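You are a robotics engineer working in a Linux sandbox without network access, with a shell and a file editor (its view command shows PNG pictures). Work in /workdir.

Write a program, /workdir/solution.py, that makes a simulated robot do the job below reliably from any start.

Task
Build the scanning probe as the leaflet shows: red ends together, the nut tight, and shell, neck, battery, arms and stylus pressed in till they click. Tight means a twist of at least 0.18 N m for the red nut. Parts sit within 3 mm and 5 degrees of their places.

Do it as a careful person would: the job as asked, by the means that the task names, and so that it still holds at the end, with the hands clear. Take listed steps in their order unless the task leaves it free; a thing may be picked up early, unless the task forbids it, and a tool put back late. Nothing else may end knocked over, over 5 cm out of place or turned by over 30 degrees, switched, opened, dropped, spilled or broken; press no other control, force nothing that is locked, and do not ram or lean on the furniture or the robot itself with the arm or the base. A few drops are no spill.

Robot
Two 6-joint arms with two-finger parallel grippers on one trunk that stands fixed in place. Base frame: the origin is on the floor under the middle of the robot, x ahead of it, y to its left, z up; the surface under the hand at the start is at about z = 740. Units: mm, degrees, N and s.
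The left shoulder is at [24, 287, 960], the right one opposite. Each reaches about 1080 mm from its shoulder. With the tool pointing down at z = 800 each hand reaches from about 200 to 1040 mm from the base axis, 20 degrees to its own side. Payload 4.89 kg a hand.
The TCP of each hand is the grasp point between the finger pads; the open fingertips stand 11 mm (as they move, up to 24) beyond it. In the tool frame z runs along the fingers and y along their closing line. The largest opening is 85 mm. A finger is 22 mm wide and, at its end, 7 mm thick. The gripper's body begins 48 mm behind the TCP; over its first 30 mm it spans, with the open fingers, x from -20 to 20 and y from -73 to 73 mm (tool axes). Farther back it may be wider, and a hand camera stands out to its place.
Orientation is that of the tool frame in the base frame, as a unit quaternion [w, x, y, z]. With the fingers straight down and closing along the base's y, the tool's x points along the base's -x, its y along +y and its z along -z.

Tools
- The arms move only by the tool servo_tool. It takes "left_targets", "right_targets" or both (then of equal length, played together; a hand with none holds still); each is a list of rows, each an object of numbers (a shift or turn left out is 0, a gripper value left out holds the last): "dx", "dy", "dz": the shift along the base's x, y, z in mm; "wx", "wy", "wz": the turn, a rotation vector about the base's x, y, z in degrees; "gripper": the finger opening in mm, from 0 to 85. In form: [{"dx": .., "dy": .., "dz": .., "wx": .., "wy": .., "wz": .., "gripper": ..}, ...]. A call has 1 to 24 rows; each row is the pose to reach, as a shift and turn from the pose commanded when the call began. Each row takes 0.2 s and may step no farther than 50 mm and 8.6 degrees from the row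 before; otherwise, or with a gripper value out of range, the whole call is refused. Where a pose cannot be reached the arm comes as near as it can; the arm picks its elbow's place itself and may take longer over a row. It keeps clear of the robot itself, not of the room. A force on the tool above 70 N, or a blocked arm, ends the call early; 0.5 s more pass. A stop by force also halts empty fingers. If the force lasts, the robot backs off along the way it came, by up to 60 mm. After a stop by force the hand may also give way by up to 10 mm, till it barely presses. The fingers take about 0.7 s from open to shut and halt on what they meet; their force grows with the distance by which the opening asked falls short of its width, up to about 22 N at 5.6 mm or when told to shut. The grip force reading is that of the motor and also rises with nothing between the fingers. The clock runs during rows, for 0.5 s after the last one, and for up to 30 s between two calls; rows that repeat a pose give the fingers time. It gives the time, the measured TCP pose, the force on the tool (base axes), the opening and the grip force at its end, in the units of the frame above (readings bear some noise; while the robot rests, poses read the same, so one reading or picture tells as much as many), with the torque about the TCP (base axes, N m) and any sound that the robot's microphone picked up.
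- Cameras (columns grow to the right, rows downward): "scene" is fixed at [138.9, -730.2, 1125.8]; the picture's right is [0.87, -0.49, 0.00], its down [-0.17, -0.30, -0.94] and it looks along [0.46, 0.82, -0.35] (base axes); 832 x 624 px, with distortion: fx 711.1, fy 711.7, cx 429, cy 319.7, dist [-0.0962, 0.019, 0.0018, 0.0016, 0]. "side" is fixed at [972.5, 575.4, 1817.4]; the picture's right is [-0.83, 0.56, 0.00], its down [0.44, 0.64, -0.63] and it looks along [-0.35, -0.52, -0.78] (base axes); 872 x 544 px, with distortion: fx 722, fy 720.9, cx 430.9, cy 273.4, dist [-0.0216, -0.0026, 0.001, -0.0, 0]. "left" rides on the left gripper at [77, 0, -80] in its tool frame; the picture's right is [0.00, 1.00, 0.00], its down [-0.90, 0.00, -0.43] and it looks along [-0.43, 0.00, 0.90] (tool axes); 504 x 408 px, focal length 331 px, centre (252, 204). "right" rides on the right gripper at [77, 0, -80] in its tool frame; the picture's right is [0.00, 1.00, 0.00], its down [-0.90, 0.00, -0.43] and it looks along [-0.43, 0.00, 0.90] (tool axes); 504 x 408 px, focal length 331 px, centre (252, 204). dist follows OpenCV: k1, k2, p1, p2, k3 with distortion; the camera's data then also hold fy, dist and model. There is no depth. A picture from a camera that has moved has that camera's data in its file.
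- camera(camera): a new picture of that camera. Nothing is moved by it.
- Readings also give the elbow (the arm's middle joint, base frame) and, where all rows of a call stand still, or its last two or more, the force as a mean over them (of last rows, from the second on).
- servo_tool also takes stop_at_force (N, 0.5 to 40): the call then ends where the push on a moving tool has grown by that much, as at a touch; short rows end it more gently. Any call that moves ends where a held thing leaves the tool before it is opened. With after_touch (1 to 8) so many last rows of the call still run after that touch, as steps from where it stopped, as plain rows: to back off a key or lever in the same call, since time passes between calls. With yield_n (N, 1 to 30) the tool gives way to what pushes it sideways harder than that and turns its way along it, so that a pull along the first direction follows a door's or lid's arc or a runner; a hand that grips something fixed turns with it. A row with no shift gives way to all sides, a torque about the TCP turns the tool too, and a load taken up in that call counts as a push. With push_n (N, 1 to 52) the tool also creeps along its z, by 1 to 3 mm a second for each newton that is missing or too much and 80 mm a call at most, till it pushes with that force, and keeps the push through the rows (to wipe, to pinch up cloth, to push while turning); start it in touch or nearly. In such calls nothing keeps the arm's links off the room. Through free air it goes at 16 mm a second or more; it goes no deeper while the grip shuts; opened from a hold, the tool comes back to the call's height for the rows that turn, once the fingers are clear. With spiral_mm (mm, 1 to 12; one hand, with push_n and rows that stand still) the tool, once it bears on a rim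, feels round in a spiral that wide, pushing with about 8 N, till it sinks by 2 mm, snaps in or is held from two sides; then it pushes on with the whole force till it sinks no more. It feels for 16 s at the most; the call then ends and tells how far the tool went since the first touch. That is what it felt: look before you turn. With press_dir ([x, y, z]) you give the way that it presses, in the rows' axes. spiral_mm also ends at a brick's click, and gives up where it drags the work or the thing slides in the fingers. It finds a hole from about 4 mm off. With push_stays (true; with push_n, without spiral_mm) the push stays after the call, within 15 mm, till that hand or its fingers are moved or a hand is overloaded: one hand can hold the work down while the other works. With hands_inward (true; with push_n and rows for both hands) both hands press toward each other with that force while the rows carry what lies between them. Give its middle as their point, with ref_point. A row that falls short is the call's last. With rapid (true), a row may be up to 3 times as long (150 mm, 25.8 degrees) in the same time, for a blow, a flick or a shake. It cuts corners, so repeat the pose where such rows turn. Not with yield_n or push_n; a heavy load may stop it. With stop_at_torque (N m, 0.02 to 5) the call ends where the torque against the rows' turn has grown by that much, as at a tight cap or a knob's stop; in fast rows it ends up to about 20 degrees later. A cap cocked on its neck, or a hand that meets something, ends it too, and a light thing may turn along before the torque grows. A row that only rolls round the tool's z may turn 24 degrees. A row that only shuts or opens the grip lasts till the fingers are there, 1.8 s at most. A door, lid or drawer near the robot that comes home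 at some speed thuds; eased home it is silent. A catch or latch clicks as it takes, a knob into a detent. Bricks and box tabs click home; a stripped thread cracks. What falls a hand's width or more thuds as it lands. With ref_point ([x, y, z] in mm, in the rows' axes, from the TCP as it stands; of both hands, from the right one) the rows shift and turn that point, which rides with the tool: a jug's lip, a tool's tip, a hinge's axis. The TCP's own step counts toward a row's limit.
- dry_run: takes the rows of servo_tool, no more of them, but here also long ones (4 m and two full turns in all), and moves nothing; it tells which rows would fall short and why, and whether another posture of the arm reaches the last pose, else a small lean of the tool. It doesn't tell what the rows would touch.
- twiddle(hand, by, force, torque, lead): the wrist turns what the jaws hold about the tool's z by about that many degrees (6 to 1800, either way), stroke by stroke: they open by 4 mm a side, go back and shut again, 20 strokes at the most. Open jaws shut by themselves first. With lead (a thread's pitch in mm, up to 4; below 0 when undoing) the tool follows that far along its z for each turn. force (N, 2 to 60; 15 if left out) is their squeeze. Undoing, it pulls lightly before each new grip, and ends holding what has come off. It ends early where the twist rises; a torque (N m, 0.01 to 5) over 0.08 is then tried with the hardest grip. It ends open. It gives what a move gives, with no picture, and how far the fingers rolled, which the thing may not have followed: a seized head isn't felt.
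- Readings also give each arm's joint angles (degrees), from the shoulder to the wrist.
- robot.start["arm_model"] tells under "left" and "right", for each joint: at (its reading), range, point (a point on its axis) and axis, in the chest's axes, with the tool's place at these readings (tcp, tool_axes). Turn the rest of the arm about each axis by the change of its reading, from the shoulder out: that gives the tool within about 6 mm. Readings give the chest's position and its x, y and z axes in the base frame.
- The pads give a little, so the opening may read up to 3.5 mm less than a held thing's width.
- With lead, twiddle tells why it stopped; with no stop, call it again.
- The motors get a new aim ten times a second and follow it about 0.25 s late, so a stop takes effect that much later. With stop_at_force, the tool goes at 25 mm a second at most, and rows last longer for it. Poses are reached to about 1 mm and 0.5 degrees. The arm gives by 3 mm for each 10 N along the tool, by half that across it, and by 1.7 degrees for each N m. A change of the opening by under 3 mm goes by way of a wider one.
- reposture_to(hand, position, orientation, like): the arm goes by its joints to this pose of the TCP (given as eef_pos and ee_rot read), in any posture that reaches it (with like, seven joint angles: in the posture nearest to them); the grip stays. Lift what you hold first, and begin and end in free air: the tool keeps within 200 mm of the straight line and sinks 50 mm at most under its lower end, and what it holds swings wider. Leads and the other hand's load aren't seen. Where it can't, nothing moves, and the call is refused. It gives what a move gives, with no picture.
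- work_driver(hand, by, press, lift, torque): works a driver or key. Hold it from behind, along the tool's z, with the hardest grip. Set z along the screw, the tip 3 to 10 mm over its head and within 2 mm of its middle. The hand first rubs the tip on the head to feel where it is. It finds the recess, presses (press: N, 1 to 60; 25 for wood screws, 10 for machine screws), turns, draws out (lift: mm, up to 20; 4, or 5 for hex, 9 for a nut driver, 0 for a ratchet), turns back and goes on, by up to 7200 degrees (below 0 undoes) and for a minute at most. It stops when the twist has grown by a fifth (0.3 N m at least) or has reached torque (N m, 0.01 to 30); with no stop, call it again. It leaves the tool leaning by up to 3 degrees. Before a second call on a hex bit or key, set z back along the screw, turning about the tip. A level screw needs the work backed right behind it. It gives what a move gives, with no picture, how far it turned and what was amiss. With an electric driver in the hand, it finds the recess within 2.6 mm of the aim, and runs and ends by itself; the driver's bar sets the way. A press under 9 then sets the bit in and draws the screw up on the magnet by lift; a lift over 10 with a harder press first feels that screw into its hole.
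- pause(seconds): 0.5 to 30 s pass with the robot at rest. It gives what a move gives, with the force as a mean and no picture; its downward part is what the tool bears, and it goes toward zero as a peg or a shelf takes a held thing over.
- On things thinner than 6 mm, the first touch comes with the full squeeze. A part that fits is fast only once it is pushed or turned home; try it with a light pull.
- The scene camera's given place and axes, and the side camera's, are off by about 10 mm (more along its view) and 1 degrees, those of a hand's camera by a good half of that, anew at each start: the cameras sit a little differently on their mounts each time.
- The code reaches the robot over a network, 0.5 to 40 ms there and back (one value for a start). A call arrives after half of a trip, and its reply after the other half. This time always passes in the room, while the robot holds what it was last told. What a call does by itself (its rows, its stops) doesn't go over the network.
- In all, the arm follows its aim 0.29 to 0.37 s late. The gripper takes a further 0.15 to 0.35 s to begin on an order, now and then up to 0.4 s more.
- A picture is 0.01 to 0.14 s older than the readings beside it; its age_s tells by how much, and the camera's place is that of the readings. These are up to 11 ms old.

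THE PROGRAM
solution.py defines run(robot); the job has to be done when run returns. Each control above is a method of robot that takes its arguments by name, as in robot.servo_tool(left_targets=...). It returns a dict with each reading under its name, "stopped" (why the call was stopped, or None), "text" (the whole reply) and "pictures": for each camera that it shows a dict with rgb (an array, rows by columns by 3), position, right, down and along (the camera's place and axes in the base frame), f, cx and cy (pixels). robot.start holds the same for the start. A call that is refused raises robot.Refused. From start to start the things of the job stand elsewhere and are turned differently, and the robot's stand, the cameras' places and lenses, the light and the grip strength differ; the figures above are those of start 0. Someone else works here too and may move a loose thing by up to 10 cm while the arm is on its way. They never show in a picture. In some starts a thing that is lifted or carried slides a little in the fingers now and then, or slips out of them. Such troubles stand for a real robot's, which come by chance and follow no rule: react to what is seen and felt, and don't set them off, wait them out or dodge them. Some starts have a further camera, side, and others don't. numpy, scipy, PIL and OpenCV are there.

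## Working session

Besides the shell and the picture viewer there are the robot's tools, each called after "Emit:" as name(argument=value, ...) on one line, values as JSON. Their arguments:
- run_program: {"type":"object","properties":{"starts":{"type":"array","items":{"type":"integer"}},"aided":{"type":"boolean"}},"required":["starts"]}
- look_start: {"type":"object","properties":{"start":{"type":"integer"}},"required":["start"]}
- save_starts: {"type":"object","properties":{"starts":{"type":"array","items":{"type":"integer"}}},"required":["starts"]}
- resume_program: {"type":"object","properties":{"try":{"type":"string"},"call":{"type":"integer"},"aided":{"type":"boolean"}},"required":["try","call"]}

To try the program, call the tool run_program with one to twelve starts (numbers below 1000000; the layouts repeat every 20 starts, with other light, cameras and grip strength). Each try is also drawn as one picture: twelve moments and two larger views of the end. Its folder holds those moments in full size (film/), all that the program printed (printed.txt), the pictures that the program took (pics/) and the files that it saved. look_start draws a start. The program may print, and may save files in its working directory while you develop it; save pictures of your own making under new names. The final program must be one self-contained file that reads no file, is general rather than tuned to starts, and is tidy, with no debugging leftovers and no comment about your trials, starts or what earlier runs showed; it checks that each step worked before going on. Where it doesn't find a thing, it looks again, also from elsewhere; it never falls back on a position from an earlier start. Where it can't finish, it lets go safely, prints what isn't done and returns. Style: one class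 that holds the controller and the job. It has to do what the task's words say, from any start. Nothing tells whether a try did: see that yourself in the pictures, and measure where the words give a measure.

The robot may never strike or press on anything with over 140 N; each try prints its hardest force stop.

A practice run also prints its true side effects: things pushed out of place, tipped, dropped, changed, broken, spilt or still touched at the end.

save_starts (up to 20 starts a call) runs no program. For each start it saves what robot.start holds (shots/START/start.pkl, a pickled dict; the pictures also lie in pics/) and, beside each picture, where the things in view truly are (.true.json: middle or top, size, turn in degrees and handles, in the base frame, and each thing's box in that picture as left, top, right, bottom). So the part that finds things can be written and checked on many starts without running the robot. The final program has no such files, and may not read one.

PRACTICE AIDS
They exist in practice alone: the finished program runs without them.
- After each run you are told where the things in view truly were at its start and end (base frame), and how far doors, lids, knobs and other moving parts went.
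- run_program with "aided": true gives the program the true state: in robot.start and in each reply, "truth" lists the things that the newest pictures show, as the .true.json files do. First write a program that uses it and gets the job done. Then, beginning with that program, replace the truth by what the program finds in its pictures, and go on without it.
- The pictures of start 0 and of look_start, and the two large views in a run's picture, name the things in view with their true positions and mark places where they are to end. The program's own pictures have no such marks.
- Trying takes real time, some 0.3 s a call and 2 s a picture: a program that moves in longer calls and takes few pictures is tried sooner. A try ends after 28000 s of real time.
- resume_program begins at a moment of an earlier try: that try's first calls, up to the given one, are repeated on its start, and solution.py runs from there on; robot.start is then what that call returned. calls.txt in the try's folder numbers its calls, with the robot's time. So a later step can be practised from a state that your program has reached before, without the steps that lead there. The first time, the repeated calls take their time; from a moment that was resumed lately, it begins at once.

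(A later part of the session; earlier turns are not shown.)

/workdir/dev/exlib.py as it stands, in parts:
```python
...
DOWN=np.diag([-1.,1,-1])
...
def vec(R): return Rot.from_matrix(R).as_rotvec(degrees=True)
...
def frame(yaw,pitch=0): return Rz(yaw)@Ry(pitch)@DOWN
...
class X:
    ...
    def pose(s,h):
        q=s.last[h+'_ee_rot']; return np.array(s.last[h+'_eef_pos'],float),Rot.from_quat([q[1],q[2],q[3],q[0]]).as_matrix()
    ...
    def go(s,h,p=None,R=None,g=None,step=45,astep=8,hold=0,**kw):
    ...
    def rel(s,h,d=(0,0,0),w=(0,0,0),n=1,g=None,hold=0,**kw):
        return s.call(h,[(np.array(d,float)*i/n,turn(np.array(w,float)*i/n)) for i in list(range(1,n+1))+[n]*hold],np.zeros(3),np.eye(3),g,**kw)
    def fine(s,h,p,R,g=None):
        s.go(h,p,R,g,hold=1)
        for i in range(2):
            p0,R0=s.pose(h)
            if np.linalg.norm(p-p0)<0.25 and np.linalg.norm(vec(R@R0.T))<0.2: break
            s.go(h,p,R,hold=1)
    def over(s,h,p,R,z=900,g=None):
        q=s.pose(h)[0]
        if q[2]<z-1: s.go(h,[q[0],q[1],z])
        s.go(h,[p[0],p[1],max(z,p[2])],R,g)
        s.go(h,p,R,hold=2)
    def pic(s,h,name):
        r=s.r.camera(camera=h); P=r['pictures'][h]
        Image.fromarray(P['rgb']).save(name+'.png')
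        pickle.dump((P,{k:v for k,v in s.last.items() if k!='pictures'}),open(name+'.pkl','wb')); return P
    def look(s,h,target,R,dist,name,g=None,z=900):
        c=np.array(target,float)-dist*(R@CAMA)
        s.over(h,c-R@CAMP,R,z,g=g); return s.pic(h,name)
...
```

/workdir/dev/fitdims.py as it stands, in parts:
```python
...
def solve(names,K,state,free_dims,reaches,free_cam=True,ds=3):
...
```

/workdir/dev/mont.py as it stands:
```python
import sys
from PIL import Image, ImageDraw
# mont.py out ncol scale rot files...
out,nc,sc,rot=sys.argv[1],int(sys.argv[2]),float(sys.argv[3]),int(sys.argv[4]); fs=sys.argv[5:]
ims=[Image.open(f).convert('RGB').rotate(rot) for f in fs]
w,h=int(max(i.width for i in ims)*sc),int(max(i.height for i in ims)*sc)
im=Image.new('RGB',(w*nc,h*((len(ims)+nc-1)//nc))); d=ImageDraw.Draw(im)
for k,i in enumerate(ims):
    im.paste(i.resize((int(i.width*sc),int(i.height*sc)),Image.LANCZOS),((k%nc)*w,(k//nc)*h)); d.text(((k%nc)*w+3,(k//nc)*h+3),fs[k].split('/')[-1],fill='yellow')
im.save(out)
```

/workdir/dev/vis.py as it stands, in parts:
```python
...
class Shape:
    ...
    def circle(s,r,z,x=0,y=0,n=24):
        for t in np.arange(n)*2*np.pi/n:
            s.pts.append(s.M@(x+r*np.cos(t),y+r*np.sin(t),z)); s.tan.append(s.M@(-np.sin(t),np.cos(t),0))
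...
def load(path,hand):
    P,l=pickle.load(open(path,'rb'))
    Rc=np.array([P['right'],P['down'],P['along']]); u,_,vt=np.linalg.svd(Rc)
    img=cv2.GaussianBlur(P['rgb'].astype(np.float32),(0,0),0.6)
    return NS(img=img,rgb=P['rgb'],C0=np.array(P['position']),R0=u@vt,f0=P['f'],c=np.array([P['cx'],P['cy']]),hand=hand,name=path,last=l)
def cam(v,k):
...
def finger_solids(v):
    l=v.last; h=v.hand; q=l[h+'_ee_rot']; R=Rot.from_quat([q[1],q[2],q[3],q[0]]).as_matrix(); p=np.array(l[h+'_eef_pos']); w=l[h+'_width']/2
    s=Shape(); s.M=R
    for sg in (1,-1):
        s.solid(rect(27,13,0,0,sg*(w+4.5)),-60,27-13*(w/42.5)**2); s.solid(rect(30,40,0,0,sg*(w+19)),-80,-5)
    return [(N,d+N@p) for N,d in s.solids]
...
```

View /tmp/m.png

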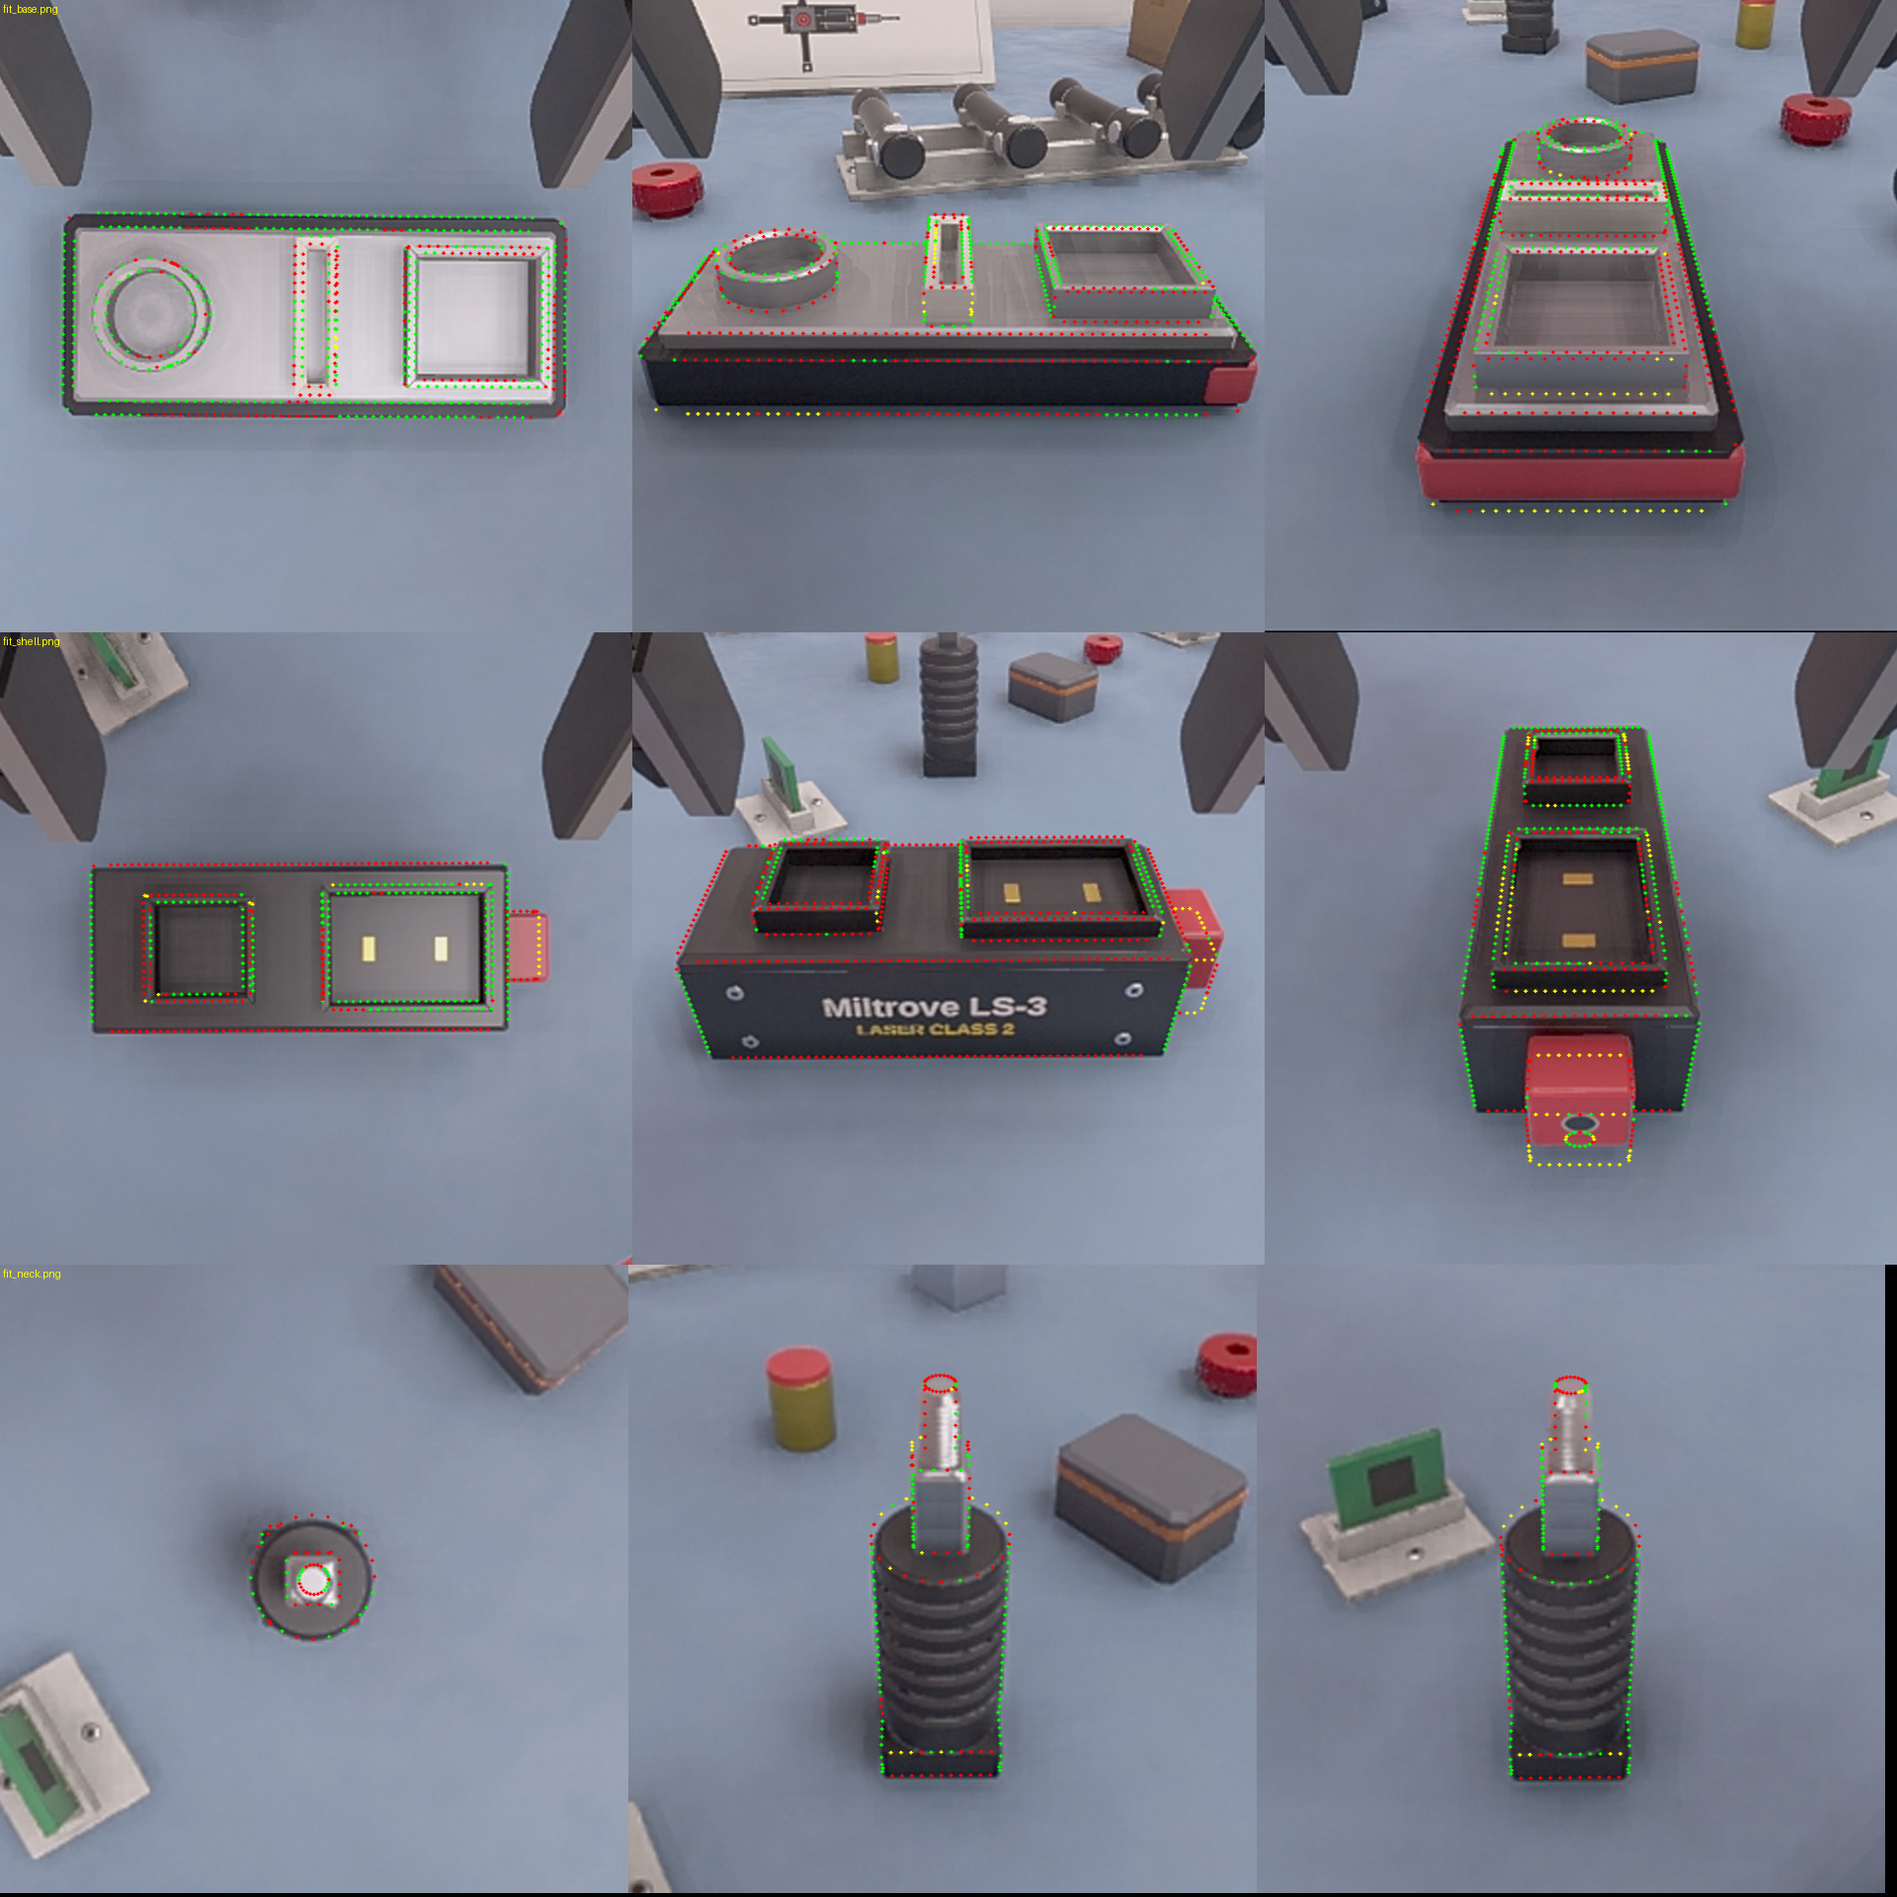

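```bash
cd /workdir/dev; cat > eng.py <<'E'
import numpy as np, cv2, pickle, glob
from types import SimpleNamespace as NS
from scipy.spatial.transform import Rotation as Rot
np.set_printoptions(precision=2,suppress=True,linewidth=200)
def turn(v): return Rot.from_rotvec(np.array(v,float),degrees=True).as_matrix()
def Rz(a): return turn([0,0,a])
def unit(v): return v/np.maximum(np.linalg.norm(v,axis=-1,keepdims=True),1e-12)
I3=np.eye(3)
AX=np.array([[0,0,1.],[0,1,0],[-1,0,0]])
def rect(w,d,cut=0.01):
    a,b=w/2,d/2
    return np.array([(a,b-cut),(a-cut,b),(cut-a,b),(-a,b-cut),(-a,cut-b),(cut-a,-b),(a-cut,-b),(a,cut-b)])
def ring(r,n=32):
    t=np.arange(n)*2*np.pi/n
    return np.c_[np.cos(t),np.sin(t)]*r*1.003
def loft(sections,at=(0,0,0),axes=I3,crisp=()):
    V=np.array([np.c_[p,np.full(len(p),z)] for p,z in sections])@axes.T+at
    W=np.roll(V,-1,1); side=unit(np.cross(W[1:]-V[:-1],V[1:]-W[:-1])); cap=np.broadcast_to(axes[:,2],V[:1].shape)
    faces=np.concatenate([-cap,side,cap]); cr=np.zeros((2*len(V)-1,V.shape[1]),bool); cr[list(crisp)]=True
    cat=lambda a,b: np.concatenate([a,b]).reshape(-1,3)
    N=np.r_[side.reshape(-1,3),[-axes[:,2],axes[:,2]]]; P=V.reshape(-1,3); mid=P.mean(0)
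    return NS(a=cat(V,V[:-1]),b=cat(W,V[1:]),n1=cat(faces[:-1],side),n2=cat(faces[1:],np.roll(side,1,1)),crisp=cr.ravel(),N=N,d=(P@N.T).max(0),V=V,mid=mid,rad=np.linalg.norm(P-mid,axis=1).max())
def box(w,d,z0,z1,c=0,c0=None,cut=None,**k):
    c0=c if c0 is None else c0; cut=max(c,0.01) if cut is None else cut
    s=([(rect(w-2*c0,d-2*c0,max(cut-c0,0.01)),z0)] if c0 else [])+[(rect(w,d,cut),z0+c0),(rect(w,d,cut),z1-c)]+([(rect(w-2*c,d-2*c,max(cut-c,0.01)),z1)] if c else [])
    return loft(s,**k)
def rod(r,z0,z1,c=0,c0=None,**k):
    c0=c if c0 is None else c0
    return loft(([(ring(r-c0),z0)] if c0 else [])+[(ring(r),z0+c0),(ring(r),z1-c)]+([(ring(r-c),z1)] if c else []),**k)
def mark(poly,z,**k): return loft([(poly,z),(poly,z+0.02)],**k)
def shape(solids):
    return NS(solids=solids,**{k:np.concatenate([getattr(s,k) for s in solids]) for k in ('a','b','n1','n2','crisp')})
def hidden(solids,pts,eye,shrink):
    out=np.zeros(len(pts),bool); ray=unit(pts-eye)
    for s in solids:
        m=(np.linalg.norm(np.cross(ray,s.mid-eye),axis=1)<s.rad-shrink)&~out
        if not m.any(): continue
        a=pts[m]@s.N.T-(s.d-shrink); b=s.N@eye-(s.d-shrink)
        t=a/np.where(np.abs(a-b)<1e-9,1e-9,a-b)
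        out[m]=np.where(a>0,np.where(b>0,2,t),0).max(1)<np.where((b>0)&(a<=0),t,1).min(1)
    return out
def load(path,hand):
    P,l=pickle.load(open(path,'rb'))
    Rc=np.array([P['right'],P['down'],P['along']]); u,_,vt=np.linalg.svd(Rc)
    img=cv2.GaussianBlur(P['rgb'].astype(np.float32),(0,0),0.6)
    q=l[hand+'_ee_rot']; w=l[hand+'_width']/2
    fing=NS(R=Rot.from_quat([q[1],q[2],q[3],q[0]]).as_matrix(),t=np.array(l[hand+'_eef_pos']),sh=NS(solids=[x for sg in (1,-1) for x in (box(25,11,-60,26-13*(w/42.5)**2,at=(0,sg*(w+4.5),0)),box(30,40,-80,-5,at=(0,sg*(w+19),0)))]))
    return NS(img=img,rgb=P['rgb'],C0=np.array(P['position']),R0=u@vt,f=P['f'],c=np.array([P['cx'],P['cy']]),hand=hand,name=path,last=l,fing=fing)
def cam(v,k): return v.C0+v.R0.T@k[:3],turn(k[3:6])@v.R0,v.f*(1+k[6]/100)
def project(v,k,X):
    C,R,f=cam(v,k); Y=(X-C)@R.T
    return Y[...,:2]/Y[...,2:]*f+v.c-0.5+k[7:9]
def trace(v,k,b,others,gap=3):
    C,R,f=cam(v,k); eye=b.R.T@(C-b.t); s=b.sh; to=eye-s.a
    f1,f2=(s.n1*to).sum(1)>0,(s.n2*to).sum(1)>0
    e=np.flatnonzero((f1!=f2)|(s.crisp&f1))
    d=project(v,k,s.b[e]@b.R.T+b.t)-project(v,k,s.a[e]@b.R.T+b.t); L=np.minimum(np.linalg.norm(d,axis=1),600); S=np.cumsum(L)
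    at=np.arange(gap/2,S[-1],gap); j=np.searchsorted(S,at); t=(1-(S[j]-at)/L[j])[:,None]; e=e[j]
    pts=s.a[e]*(1-t)+s.b[e]*t; X=pts@b.R.T+b.t; u=project(v,k,X)
    ok=(u>4).all(1)&(u<2*v.c-5).all(1)&((X-C)@R[2]>20)
    ok[ok]=~hidden(s.solids,pts[ok],eye,0.25)
    for o in others+[v.fing]:
        if o is not b and ok.any(): ok[ok]=~hidden(o.sh.solids,(X[ok]-o.t)@o.R,o.R.T@(C-o.t),-1)
    return NS(e=e[ok],t=t[ok],pts=pts[ok],u=u[ok],d=unit(d[j][ok]))
def measure(v,m,reach):
    u,d=m.u,m.d; n=np.c_[-d[:,1],d[:,0]]
    off=np.arange(-reach-1,reach+1.01,0.25); prof=0
    for a in (-1.,0,1.):
        q=(u[:,None]+off[None,:,None]*n[:,None]+a*d[:,None]).astype(np.float32)
        prof=prof+cv2.remap(v.img,q[...,0],q[...,1],cv2.INTER_CUBIC,borderMode=cv2.BORDER_REPLICATE)/3
    g=np.linalg.norm(prof[:,4:]-prof[:,:-4],axis=2); off=off[2:-2]
    peak=(g[:,1:-1]>=g[:,:-2])&(g[:,1:-1]>g[:,2:])
    sc=peak*g[:,1:-1]*np.exp(-0.5*(off[1:-1]/reach*1.5)**2)
    j=sc.argmax(1)+1; i=np.arange(len(j)); a,b,c=g[i,j-1],g[i,j],g[i,j+1]
    m.s=off[j]+0.25*np.clip(0.5*(a-c)/np.minimum(a-2*b+c,-1e-6),-1,1)
    m.w=np.clip((b-4)/14,0,1)*(sc.max(1)>0); m.n=n; m.q=u+m.s[:,None]*n
    return m
def draw(v,k,bodies,zoom=4,half=120,gamma=0.6,reach=2,others=()):
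    us=[trace(v,k,b,list(bodies)+list(others)) for b in bodies]; us=[measure(v,m,reach) for m in us if len(m.u)]
    c=np.concatenate([m.u for m in us]); c=((c.min(0)+c.max(0))/2).astype(int)
    x0,y0=c-half
    M=np.array([[zoom,0,-zoom*x0],[0,zoom,-zoom*y0]],float)
    im=cv2.warpAffine((255*(v.rgb/255)**gamma).astype(np.uint8),M,(int(2*half*zoom),int(2*half*zoom)),flags=cv2.INTER_CUBIC)
    for m in us:
        for a,s,ww in zip(m.u,m.s,m.w):
            col=(0,255,0) if ww>0.3 and abs(s)<0.6 else (255,0,0) if ww>0.3 else (255,255,0)
            cv2.circle(im,tuple(int(z) for z in (a-(x0,y0))*zoom*8),9,col,-1,cv2.LINE_AA,3)
    return im[::-1,::-1]
def bundle(views,K,bodies,reaches,ksig,dims=False,verbose=True):
    K={h:k.copy() for h,k in K.items()}; hs=list(K); nk=9
    for reach in reaches:
        M=[]
        for v in views:
            for i,b in enumerate(bodies):
                if 30<(b.t-v.C0)@v.R0[2]<350 and np.all(np.abs(project(v,K[v.hand],b.t)-v.c)<v.c+30):
                    m=trace(v,K[v.hand],b,bodies)
                    if len(m.u): M.append((v,i,measure(v,m,reach)))
        st=np.cumsum([nk*len(hs)]+[6+(len(b.p) if dims else 0) for b in bodies]); n=st[-1]
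        if dims:
            for b in bodies:
                alt=[shape(b.fn(NS(**{**b.p,a:b.p[a]+0.01}))) for a in b.p]
                b.da=np.stack([(s.a-b.sh.a)*100 for s in alt],-1); b.db=np.stack([(s.b-b.sh.b)*100 for s in alt],-1)
        for it in range(3):
            H=np.zeros((n,n)); g=np.zeros(n); res={}
            for v,i,m in M:
                b=bodies[i]; k=K[v.hand]; C,R,f=cam(v,k); D=(b.sh.a[m.e]*(1-m.t)+b.sh.b[m.e]*m.t)@b.R.T; Y=(D+b.t-C)@R.T; u=Y[:,:2]/Y[:,2:]
                r=((u*f+v.c-0.5+k[7:9]-m.q)*m.n).sum(1); a=(u*m.n).sum(1)
                JY=np.c_[m.n,-a]*f/Y[:,2:]; JX=JY@R
                J=np.c_[-JX@v.R0.T,np.radians(np.cross(Y,JY)),a*v.f/100,m.n,JX,np.radians(np.cross(D,JX))]
                if dims: J=np.c_[J,np.einsum('ni,nij->nj',JX@b.R,b.da[m.e]*(1-m.t[...,None])+b.db[m.e]*m.t[...,None])]
                ww=m.w/(1+(r/max(0.4,reach/3))**2)**(1 if it<1 else 2)
                ww=ww/(1+ww.sum()/150)
                ix=np.r_[nk*hs.index(v.hand)+np.arange(nk),np.arange(st[i],st[i+1])]
                H[np.ix_(ix,ix)]+=J.T@(J*ww[:,None]); g[ix]+=J.T@(ww*r); res.setdefault(b.name,[]).append(r[m.w>0.5])
            x=np.concatenate([K[h] for h in hs]+[np.r_[b.t-b.t0,Rot.from_matrix(b.R@b.R0.T).as_rotvec(degrees=True),[b.p[a]-b.p0[a] for a in b.p] if dims else []] for b in bodies])
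            P=1/np.concatenate([ksig]*len(hs)+[np.r_[b.sig,np.full(len(b.p) if dims else 0,1.0)] for b in bodies])**2
            dx=-np.linalg.solve(H+np.diag(P),g+P*x)
            for j,h in enumerate(hs): K[h]+=dx[nk*j:nk*j+nk]
            for j,b in enumerate(bodies):
                d=dx[st[j]:st[j+1]]; b.t=b.t+d[:3]; b.R=turn(d[3:6])@b.R
                if dims: b.p={a:max(b.p[a]+e,0.05) if a.startswith('c') else b.p[a]+e for a,e in zip(b.p,d[6:])}; b.sh=shape(b.fn(NS(**b.p)))
        if verbose: print(reach,K)
    if verbose: print({a:float(np.median(abs(np.concatenate(r))).round(2)) for a,r in res.items()})
    return K
E
cat > fit4.py <<'E'
from eng import *
def hub(p): return [box(p.w,p.w,0,p.h,crisp=[1]),mark(rect(p.hole,p.hole),p.h)]+[mark(ring(p.r),p.w/2,axes=Rz(a)@AX,at=(0,0,p.hz)) for a in (0,90,180,270)]
def base(p): return [box(p.L,p.W,0,p.h,p.c,p.c0,p.cut),box(p.L2,p.W2,p.h,p.h2,p.c2,0),rod(p.ro,p.h2,p.rh,p.c3,0,at=(p.rx,0,0)),mark(ring(p.ri),p.rh-.2,at=(p.rx,0,0)),
   box(p.sw,p.sl,p.h2,p.sh,at=(p.sx,0,0),crisp=[1]),mark(rect(p.swi,p.sli),p.sh,at=(p.sx,0,0)),box(p.qo,p.qo,p.h2,p.qh,p.c4,0,0.01,at=(p.qx,0,0)),mark(rect(p.qi,p.qi),p.qh-.2,at=(p.qx,0,0))]
def shell(p): return [box(p.L,p.W,0,p.h,p.c,0,0.01),box(p.qo,p.qo,p.h,p.qh,p.c2,0,0.01,at=(p.qx,0,0),crisp=[1]),mark(rect(p.qi,p.qi),p.qh-.2,at=(p.qx,0,0)),
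   box(p.bl,p.bw,p.h,p.bh,p.c2,0,0.01,at=(p.bx,0,0),crisp=[1]),mark(rect(p.bli,p.bwi),p.bh-.2,at=(p.bx,0,0)),box(p.nl+2,p.nw,p.n0,p.n1,p.c3,at=(p.L/2+p.nl/2-1,0,0)),
   mark(ring(p.r),p.L/2+p.nl,axes=AX,at=(0,0,p.hz))]+[box(p.gw,p.gl,p.h,p.gh,at=(x,0,0)) for x in (p.g1,p.g2)]
def battery(p): return [box(p.L,p.W,0,p.h,p.c,p.c0,p.cut),box(p.L+p.e,p.W+p.e,p.z0,p.z1,cut=p.cut2)]
def camm(p): return [box(p.w,p.w,0,p.h,p.c),rod(p.r,p.h,p.h2)]
def laser(p): return [rod(p.r,0,p.h,p.c),rod(p.r2,p.h,p.h2,p.c2,0)]
def nut(p): return [rod(p.r,p.z0,p.h,p.c),mark(ring(p.ri),p.h),rod(p.r2,0,p.z0,p.c2)]
def board(p): return [box(p.t,p.w,4,p.h,p.c),box(p.pw,p.pl,0,p.ph,p.c2),box(p.sw,p.sl,p.ph,p.sh),box(p.t+p.e,p.kw,p.k0,p.k1)]
def neck(p): return [box(p.w,p.w,0,p.h,p.c),rod(p.r,p.h,p.h2,p.c2,0),box(p.q,p.q,p.h2,p.h3,p.c3,0),rod(p.tr,p.h3,p.h4,p.c4,0)]
def arm(p): return [rod(p.pr,-p.a,0,p.c,0,axes=AX),loft([(ring(p.r),-p.b),(ring(p.kr),-p.a-p.k),(ring(p.kr-p.c1),-p.a)],axes=AX),rod(p.r,-p.e,-p.b,axes=AX),rod(p.hr,-p.d,-p.e,p.c2,axes=AX)]+[rod(p.dr,8,p.dz,at=(-p.dx,0,0),axes=turn([a,0,0])) for a in (0,90,180,270)]
def stylus(p): return [rod(p.pr,-p.a,0,p.c,0,axes=AX),loft([(ring(p.kr),-p.k),(ring(p.r),-p.b),(ring(p.r),-p.a-p.c2),(ring(p.r-p.c2),-p.a)],axes=AX),rod(p.sr,-p.bx,-p.k,axes=AX),loft([(ring(p.br*np.cos(t)),p.br*np.sin(t)-p.bx) for t in np.radians(np.arange(-75,76,25))],axes=AX)]
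R3='/workdir/runs/003_start0/';R4='/workdir/runs/004_start0/'
T={'hub':(hub,dict(w=46,h=22,hole=11.5,r=4.5,hz=11),[435,-341.3,740,170.8],R4+'hub_[0-5]','right'),
'base':(base,dict(L=140,W=56,cut=3,c=3,c0=3,h=16,L2=131,W2=47,h2=21,c2=1,c3=.5,c4=.5,ro=14.7,ri=11.7,rh=28,rx=-43,sw=11,sl=41,sx=0,sh=30,swi=5.5,sli=35.5,qo=37.5,qi=31.5,qx=43,qh=28),[512.4,-147.2,740,-105.3],R4+'base_[0-5]','right'),
'cam':(camm,dict(w=30,h=28,c=1,r=9,h2=30),[752.5,-20.2,740,7.2],R4+'cam_[1-3]','right'),
'arm':(arm,dict(pr=4,a=12,c=.5,r=7,kr=9,k=1,c1=1,b=23,e=70,d=91,hr=9,c2=1,dr=4.5,dz=9.2,dx=82),[696.6,-305.5,763.9,0],R4+'arm_[0-4]','right'),
'stylus':(stylus,dict(pr=3,a=9,c=.5,c2=.5,r=8,b=37.5,k=44,kr=3,sr=1.6,br=2.8,bx=75.5),[572.5,-335.5,764.3,0],R4+'stylus_[0-4]','right'),
'shell':(shell,dict(L=140,W=56,h=44,c=1.5,c2=.5,c3=1,qo=35.5,qi=29.5,qx=-33,qh=51,bl=55.5,bw=41.5,bli=49.5,bwi=35.5,bx=35,bh=50,nl=16,nw=24,n0=9,n1=33,g1=23,g2=47,gw=4,gl=8,gh=44.4,r=3.5,hz=21),[403.6,195.2,740,-120],R3+'shell_[0-4]','left'),
'battery':(battery,dict(L=48,W=34,cut=3,c=3,c0=3,h=26,e=.6,z0=18,z1=21,cut2=3),[584.8,14.8,740,10.4],R3+'battery_[0-4]','left'),
'laser':(laser,dict(r=11,h=27,c=.5,r2=10.6,h2=30,c2=.5),[683.4,84.1,740,0],R3+'laser_?','left'),
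'nut':(nut,dict(r=13.4,z0=5,h=16,c=.5,ri=4.2,r2=9,c2=.5),[632.2,-66.2,740,0],R3+'nut_?','left'),
'board':(board,dict(t=4,w=34,h=35,c=.4,pw=40,pl=48,ph=4,c2=.5,sw=11,sl=41,sh=14,e=.5,kw=14,k0=17,k1=30),[539.7,201.5,740,90],R3+'board_?','left'),
'neck':(neck,dict(w=28,h=8,c=.5,r=14,h2=64,c2=1,q=10.5,h3=84,c3=.5,tr=4,h4=100,c4=1),[546.5,109.2,740,60.3],R3+'neck_?','left')}
def body(n):
    fn,d,p=T[n][:3]; p=np.array(p,float); return NS(name=n,fn=fn,p=dict(d),p0=dict(d),sh=shape(fn(NS(**d))),R=Rz(p[3]),t=p[:3].copy(),R0=Rz(p[3]),t0=p[:3].copy(),sig=np.array([1,1,0.01 if n not in('arm','stylus') else 1,.01,.01,1]))
if __name__=='__main__':
    views=[load(f,'left') for n in ('shell','board','neck','laser','battery','nut','cam') for f in sorted(glob.glob(R3+n+'_?.pkl'))]+[load(f,'right') for f in sorted(glob.glob(R4+'*.pkl'))]
    K={h:np.r_[k,0,0] for h,k in pickle.load(open('k0.pkl','rb'))[0].items()}
    ks=np.array([4,4,4,.6,.6,.6,.001,.001,.001])
    B=[body(n) for n in T]
    K=bundle(views,K,B,(3,2),ks)
    K=bundle(views,K,B,(3,2,2,1.5,1.5),ks,True)
    for b in B:
        print(b.name,b.t,np.degrees(np.arctan2(b.R[1,0],b.R[0,0])).round(2),' '.join(f'{a}={x:.2f}' for a,x in b.p.items()))
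        n=b.name; vs=[load(f,T[n][4]) for f in sorted(glob.glob(T[n][3]+'.pkl'))]
        ims=[draw(v,K[v.hand],[b],2 if n in('base','shell') else 4 if n not in('arm','stylus','neck') else 3,160 if n in('base','shell') else 80 if n not in('arm','stylus','neck') else 106) for v in vs[:3]]
        cv2.imwrite(f'/tmp/fit_{n}.png',np.hstack(ims)[...,::-1])
    pickle.dump((K,{b.name:(b.p,b.R,b.t) for b in B}),open('dims.pkl','wb'))
    bundle(views,K,B,(1.5,1.5),np.array([4,4,4,.6,.6,.6,2,2,2]),True)
E
time python3 fit4.py; python3 mont.py /tmp/m.png 1 1 0 /tmp/fit_base.png /tmp/fit_shell.png /tmp/fit_battery.png
```

```text
3 {'left': array([ 0.91,  3.71, -9.32, -0.31, -0.18, -0.18,  0.  ,  0.  , -0.  ]), 'right': array([-0.89, -2.03, -8.6 ,  0.07,  0.88,  0.12,  0.  , -0.  ,  0.  ])}
2 {'left': array([ 0.9 ,  3.68, -9.43, -0.3 , -0.19, -0.21,  0.  ,  0.  , -0.  ]), 'right': array([-0.88, -2.06, -8.55,  0.07,  0.88,  0.11,  0.  , -0.  , -0.  ])}
{'shell': 0.66, 'board': 0.43, 'neck': 0.62, 'battery': 0.53, 'nut': 0.35, 'base': 0.57, 'laser': 0.48, 'cam': 0.38, 'arm': 0.61, 'stylus': 0.47, 'hub': 0.36}
3 {'left': array([ 0.81,  4.24, -9.82, -0.36, -0.2 , -0.21,  0.  , -0.  ,  0.  ]), 'right': array([-0.97, -1.89, -8.58,  0.07,  0.85,  0.13, -0.  ,  0.  ,  0.  ])}
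2 {'left': array([ 0.8 ,  4.34, -9.92, -0.37, -0.2 , -0.21,  0.  , -0.  ,  0.  ]), 'right': array([-0.99, -1.82, -8.65,  0.07,  0.84,  0.13, -0.  ,  0.  ,  0.  ])}
2 {'left': array([ 0.79,  4.38, -9.96, -0.37, -0.21, -0.21,  0.  , -0.  ,  0.  ]), 'right': array([-1.  , -1.78, -8.72,  0.06,  0.83,  0.11,  0.  , -0.  , -0.  ])}
1.5 {'left': array([ 0.79,  4.39, -9.98, -0.37, -0.2 , -0.21,  0.  , -0.  ,  0.  ]), 'right': array([-0.98, -1.76, -8.76,  0.06,  0.84,  0.11,  0.  , -0.  , -0.  ])}
1.5 {'left': array([  0.79,   4.41, -10.  ,  -0.37,  -0.21,  -0.21,   0.  ,  -0.  ,   0.  ]), 'right': array([-0.97, -1.73, -8.78,  0.06,  0.84,  0.1 ,  0.  , -0.  , -0.  ])}
{'shell': 0.32, 'board': 0.28, 'neck': 0.34, 'battery': 0.23, 'nut': 0.27, 'laser': 0.25, 'base': 0.24, 'cam': 0.41, 'arm': 0.33, 'stylus': 0.29, 'hub': 0.41}
hub [ 434.86 -341.22  740.  ] 170.93 w=45.53 h=22.28 hole=11.68 r=4.31 hz=10.84
base [ 512.42 -147.21  740.  ] -105.23 L=140.21 W=56.21 cut=3.41 c=0.84 c0=4.22 h=16.49 L2=131.18 W2=47.06 h2=21.52 c2=1.49 c3=0.66 c4=0.10 ro=14.64 ri=11.54 rh=28.13 rx=-42.96 sw=10.80 sl=40.96 sx=0.01 sh=30.33 swi=6.59 sli=36.28 qo=36.93 qi=32.62 qx=42.07 qh=28.02
cam [752.18 -20.46 740.  ] 7.1 w=30.00 h=28.85 c=1.47 r=8.95 h2=30.45
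arm [ 696.91 -305.82  763.52] 0.01 pr=3.89 a=11.43 c=0.65 r=6.69 kr=8.92 k=1.68 c1=0.57 b=23.09 e=70.89 d=91.14 hr=8.73 c2=0.68 dr=4.60 dz=8.86 dx=81.94
stylus [ 573.19 -335.54  764.25] -0.02 pr=3.01 a=9.60 c=0.78 c2=0.67 r=8.14 b=37.58 k=43.98 kr=2.82 sr=1.64 br=2.77 bx=75.97
shell [403.44 195.33 740.  ] -119.94 L=139.64 W=55.42 h=43.88 c=2.12 c2=0.12 c3=0.93 qo=34.47 qi=29.61 qx=-32.56 qh=51.53 bl=54.97 bw=40.69 bli=50.96 bwi=35.72 bx=35.05 bh=49.83 nl=15.35 nw=24.13 n0=9.03 n1=33.17 g1=23.00 g2=47.00 gw=4.00 gl=8.00 gh=44.40 r=3.64 hz=21.38
battery [584.82  14.79 740.  ] 10.38 L=47.85 W=34.07 cut=3.12 c=2.33 c0=1.80 h=26.94 e=0.86 z0=18.78 z1=21.40 cut2=3.12
laser [683.42  83.98 740.  ] -0.06 r=10.82 h=27.81 c=1.74 r2=10.63 h2=30.31 c2=0.09
nut [632.44 -66.45 740.  ] -0.01 r=13.57 z0=5.51 h=16.86 c=1.01 ri=4.22 r2=8.36 c2=0.92
board [539.48 201.22 740.  ] 90.02 t=4.08 w=33.73 h=36.11 c=0.62 pw=39.72 pl=47.89 ph=4.93 c2=0.98 sw=11.23 sl=41.43 sh=13.68 e=0.42 kw=13.91 k0=17.85 k1=30.02
neck [546.5  109.21 740.  ] 60.05 w=28.15 h=10.87 c=1.92 r=14.32 h2=64.74 c2=1.64 q=10.89 h3=83.95 c3=1.04 tr=3.75 h4=100.57 c4=0.68
1.5 {'left': array([  0.7 ,   4.42, -10.59,  -0.27,  -0.17,  -0.21,   0.32,  -0.35,   0.59]), 'right': array([-0.98, -1.73, -8.83,  0.04,  0.85,  0.1 ,  0.02, -0.07, -0.1 ])}
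1.5 {'left': array([  0.69,   4.42, -10.66,  -0.26,  -0.17,  -0.21,   0.36,  -0.4 ,   0.67]), 'right': array([-0.98, -1.72, -8.84,  0.04,  0.85,  0.1 ,  0.02, -0.11, -0.12])}
{'shell': 0.29, 'board': 0.28, 'neck': 0.33, 'battery': 0.21, 'nut': 0.27, 'laser': 0.25, 'base': 0.23, 'cam': 0.42, 'arm': 0.33, 'stylus': 0.29, 'hub': 0.4}
real	0m38.801s
user	0m42.838s
sys	0m1.043s
```

View /tmp/m.png

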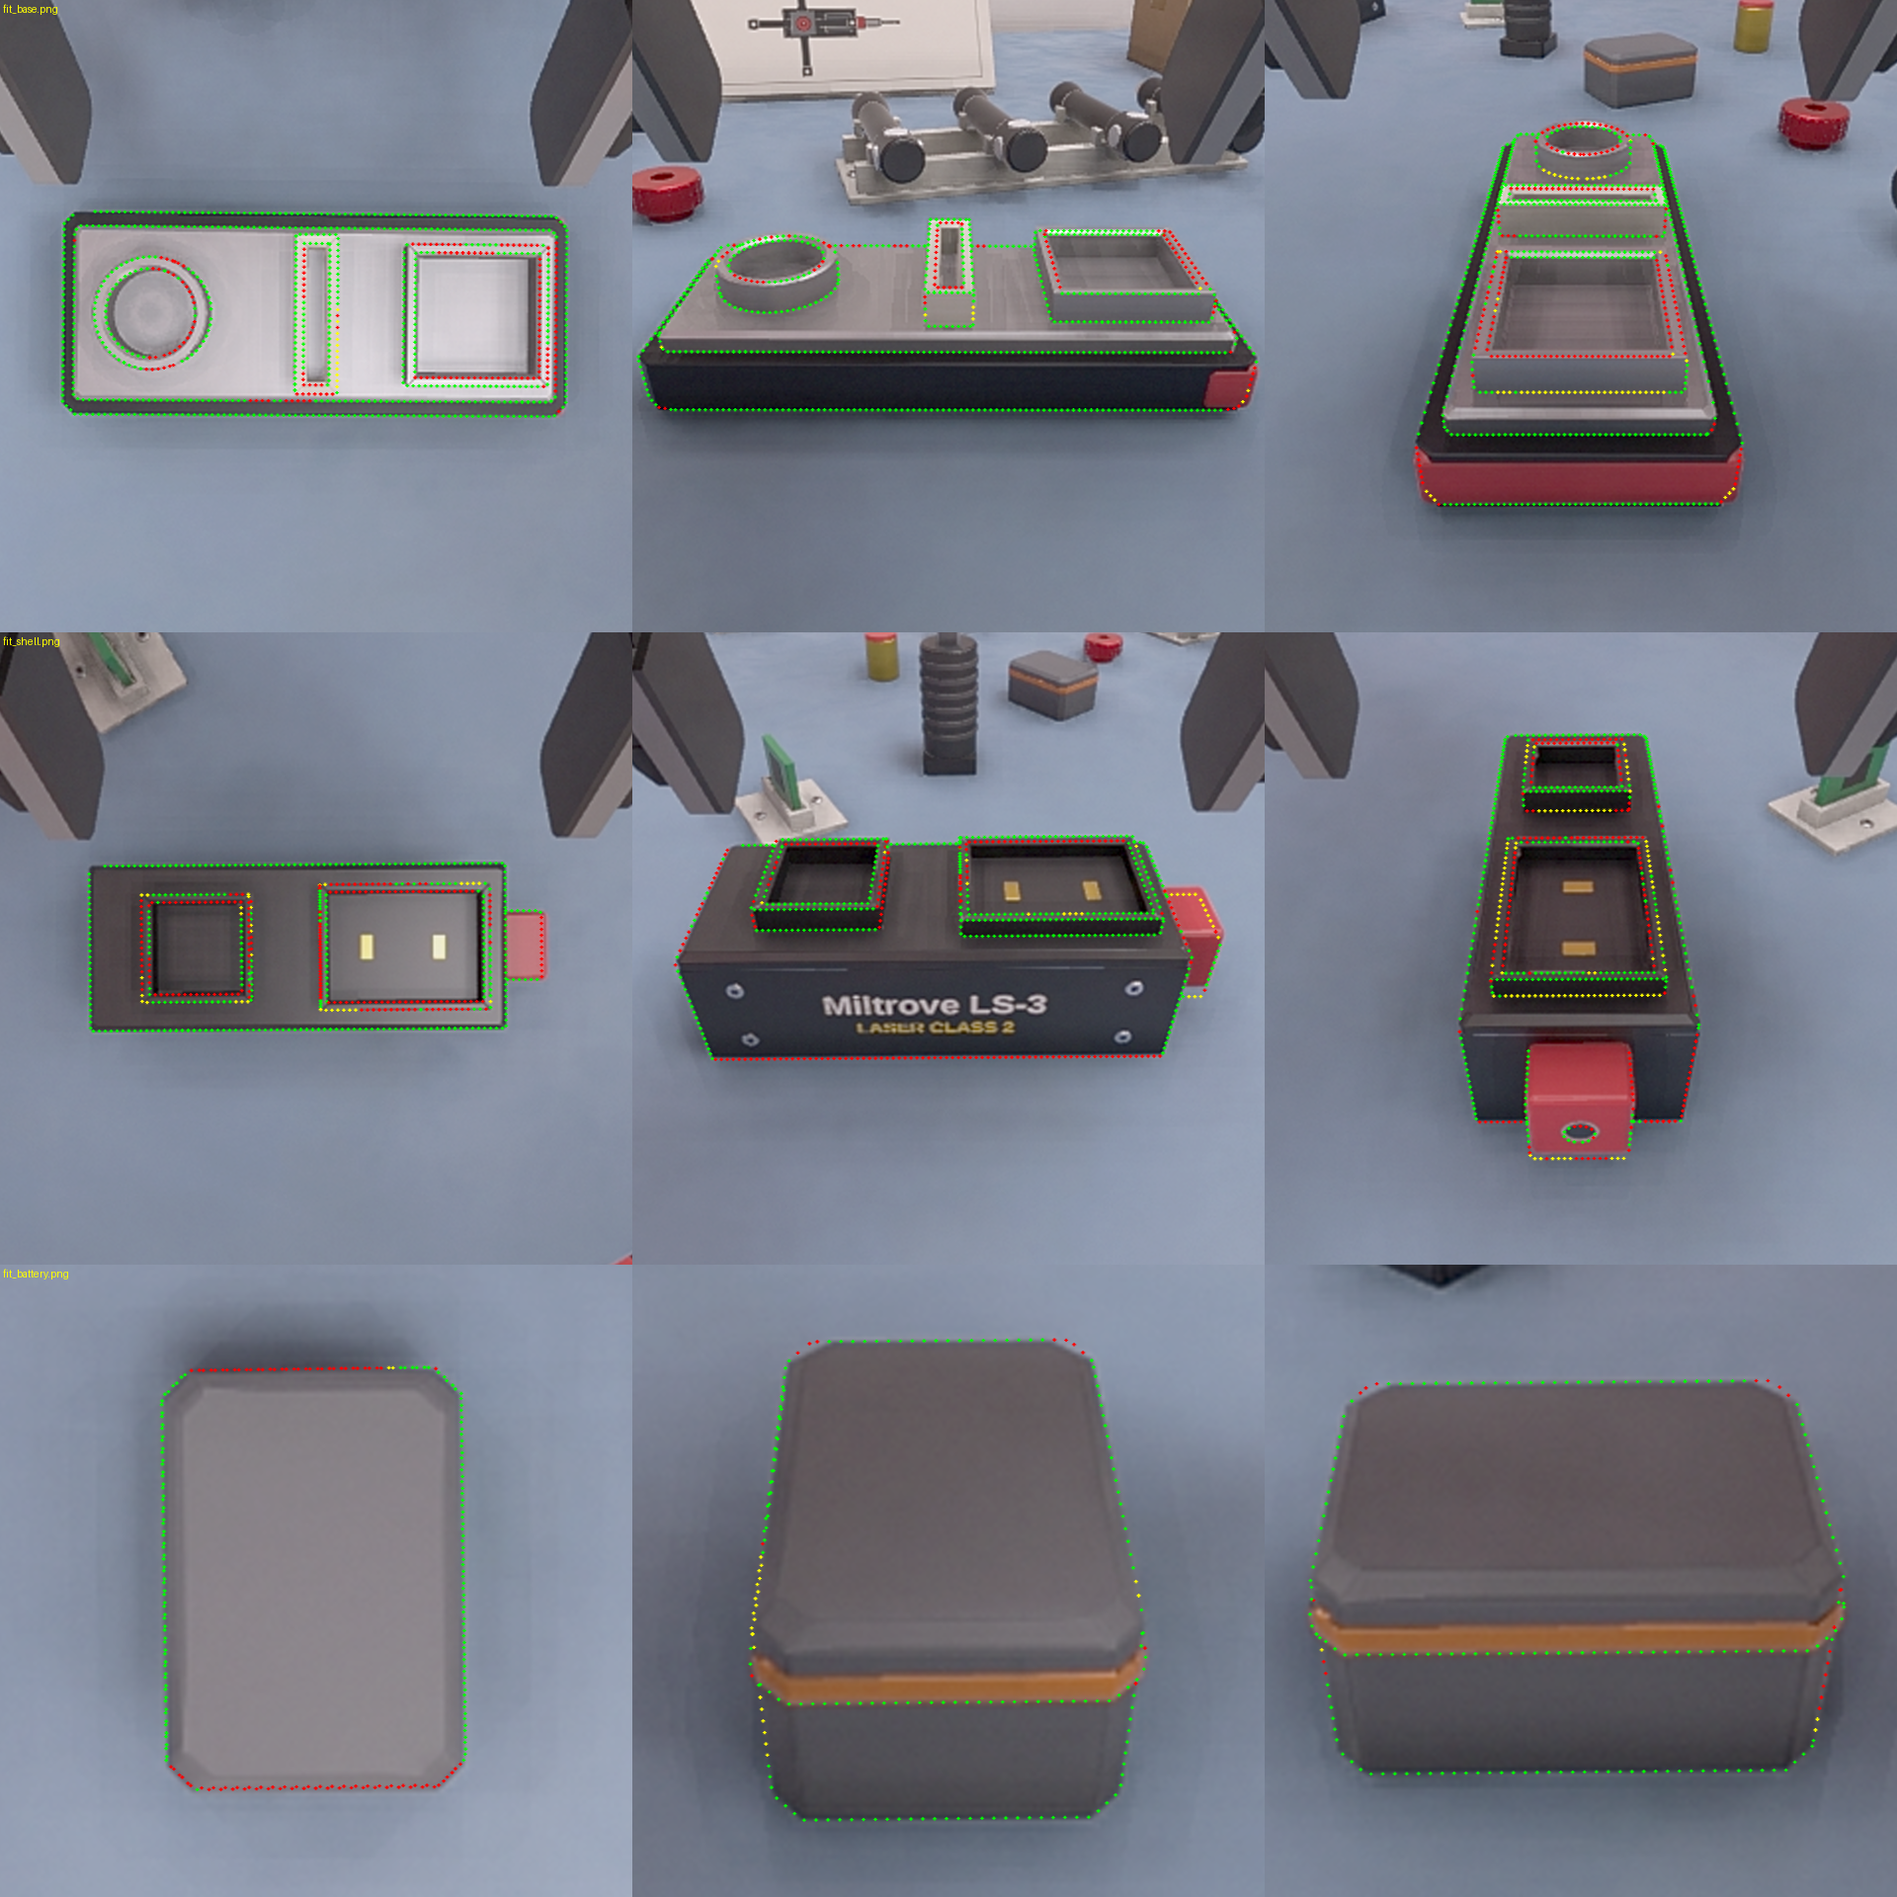

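```bash
cd /workdir
cat > dev/ex2.py <<'E'
import sys; sys.path.insert(0,'/workdir/dev')
from exlib import *
import eng, fit4
from eng import NS
K,DIMS=pickle.load(open('/workdir/dev/dims.pkl','rb'))
def body(n,t,yaw,sig=(3,3,.3,.01,.01,3)):
    b=fit4.body(n); b.p=DIMS[n][0]; b.sh=eng.shape(b.fn(NS(**b.p))); b.t=np.array(t,float); b.t0=b.t.copy(); b.R=b.R0=Rz(yaw) if np.ndim(yaw)==0 else yaw; b.sig=np.array(sig,float); return b
def yawof(b): return np.degrees(np.arctan2(b.R[1,0],b.R[0,0]))
def tip(w): return 24-57*(1-np.sqrt(1-(w/114-0.1)**2))
class Y(X):
    def view(s,h,name):
        s.pic(h,name); return eng.load(name+'.pkl',h)
    def fit(s,views,bs,reaches=(6,3,2,2)):
        eng.bundle(views,K,bs,reaches,np.full(9,1e-3),verbose=False)
        for b in bs: print('fit',b.name,b.t,vec(b.R@Rz(-yawof(b))),round(yawof(b),2))
    def grip(s,h,g,n=1): s.rel(h,g=g,n=n)
    def pick(s,h,xy,yaw,w,ztip,R=None,z=900,extra=16):
        p=np.array([xy[0],xy[1],ztip+tip(w)]); R=frame(yaw) if R is None else R
        s.over(h,p+[0,0,40],R,z,g=min(85,w+extra)); s.fine(h,p+[0,0,25],R); s.go(h,p,R,stop_at_force=8); s.fine(h,p,R); s.st(h,'at')
        s.grip(h,0); s.rel(h,n=2); s.st(h,'gripped'); off=s.pose(h)
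        s.go(h,p+[0,0,30],R,step=10,hold=2); s.st(h,'lifted'); return off
    def down(s,h,d,step,n,tag,lim=25):
        for i in range(n):
            s.rel(h,np.array(d)*step,hold=2); s.st(h,tag)
            if np.linalg.norm(s.last[h+'_ft_force'])>lim: break
E
cat > solution.py <<'E'
import sys; sys.path.insert(0,'/workdir/dev')
from ex2 import *
def run(robot):
    x=Y(robot); L,Rr='left','right'
    x.go(L,[550,450,1000],DOWN)
    x.pick(Rr,(512.42,-147.21),74.77,56,743)
    x.over(Rr,[420,-20,768],frame(90),830); x.go(Rr,[420,-20,758],stop_at_force=4); x.st(Rr,'set'); x.grip(Rr,75)
    b=body('base',[420,-20,740],-90)
    x.look(Rr,[420,-20,760],frame(0,15),180,'b0',g=85,z=830); vs=[eng.load('b0.pkl',Rr)]; x.fit(vs,[b])
    x.look(Rr,[420,-20,760],frame(90,0),180,'b1',z=830); vs+=[eng.load('b1.pkl',Rr)]; x.fit(vs,[b]); by=yawof(b)
    x.over(Rr,[500,-300,950],DOWN)
    def put(h,name,lx,yaw,w,tipup,zseat,depth):
        p=b.t+b.R@[lx,0,0]; p[2]=740+zseat+tipup+tip(w); R=frame(yaw)
        x.over(h,p+[0,0,depth+15],R); x.fine(h,p+[0,0,depth+3],R); x.st(h,name+' above, aim '+str(p)); x.pic(h,name+'_above')
        x.go(h,p-[0,0,4],R,step=2,stop_at_force=6); x.st(h,'down'); x.rel(h,n=3); x.st(h,'rest'); x.pic(h,name+'_in'); return p,R
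    x.pick(L,(539.48,201.22),0,4,757); p,R=put(L,'board',0,by+90,4,13,21,9); x.grip(L,20); x.go(L,p+[0,0,60])
    x.pick(L,(683.42,83.98),0,22,752); p,R=put(L,'laser',-43,by,22,12,21,7); x.grip(L,40); x.go(L,p+[0,0,60])
    x.pick(L,(752.18,-20.46),-82.9,30,752); p,R=put(L,'cam',42.5,by,30,12,21,7); x.grip(L,48); x.go(L,p+[0,0,60])
    x.look(L,[420,-20,760],frame(0,0),180,'mods',g=85,z=830); x.fit([eng.load('mods.pkl',L)],[b])
    x.pick(L,(403.44,195.33),-119.94,56,755); p,R=put(L,'shell',0,by,56,15,16,40)
    x.down(L,[0,0,-1],1,14,'press',35); x.pic(L,'shell_pressed')
E
```

```text
(no output)
```

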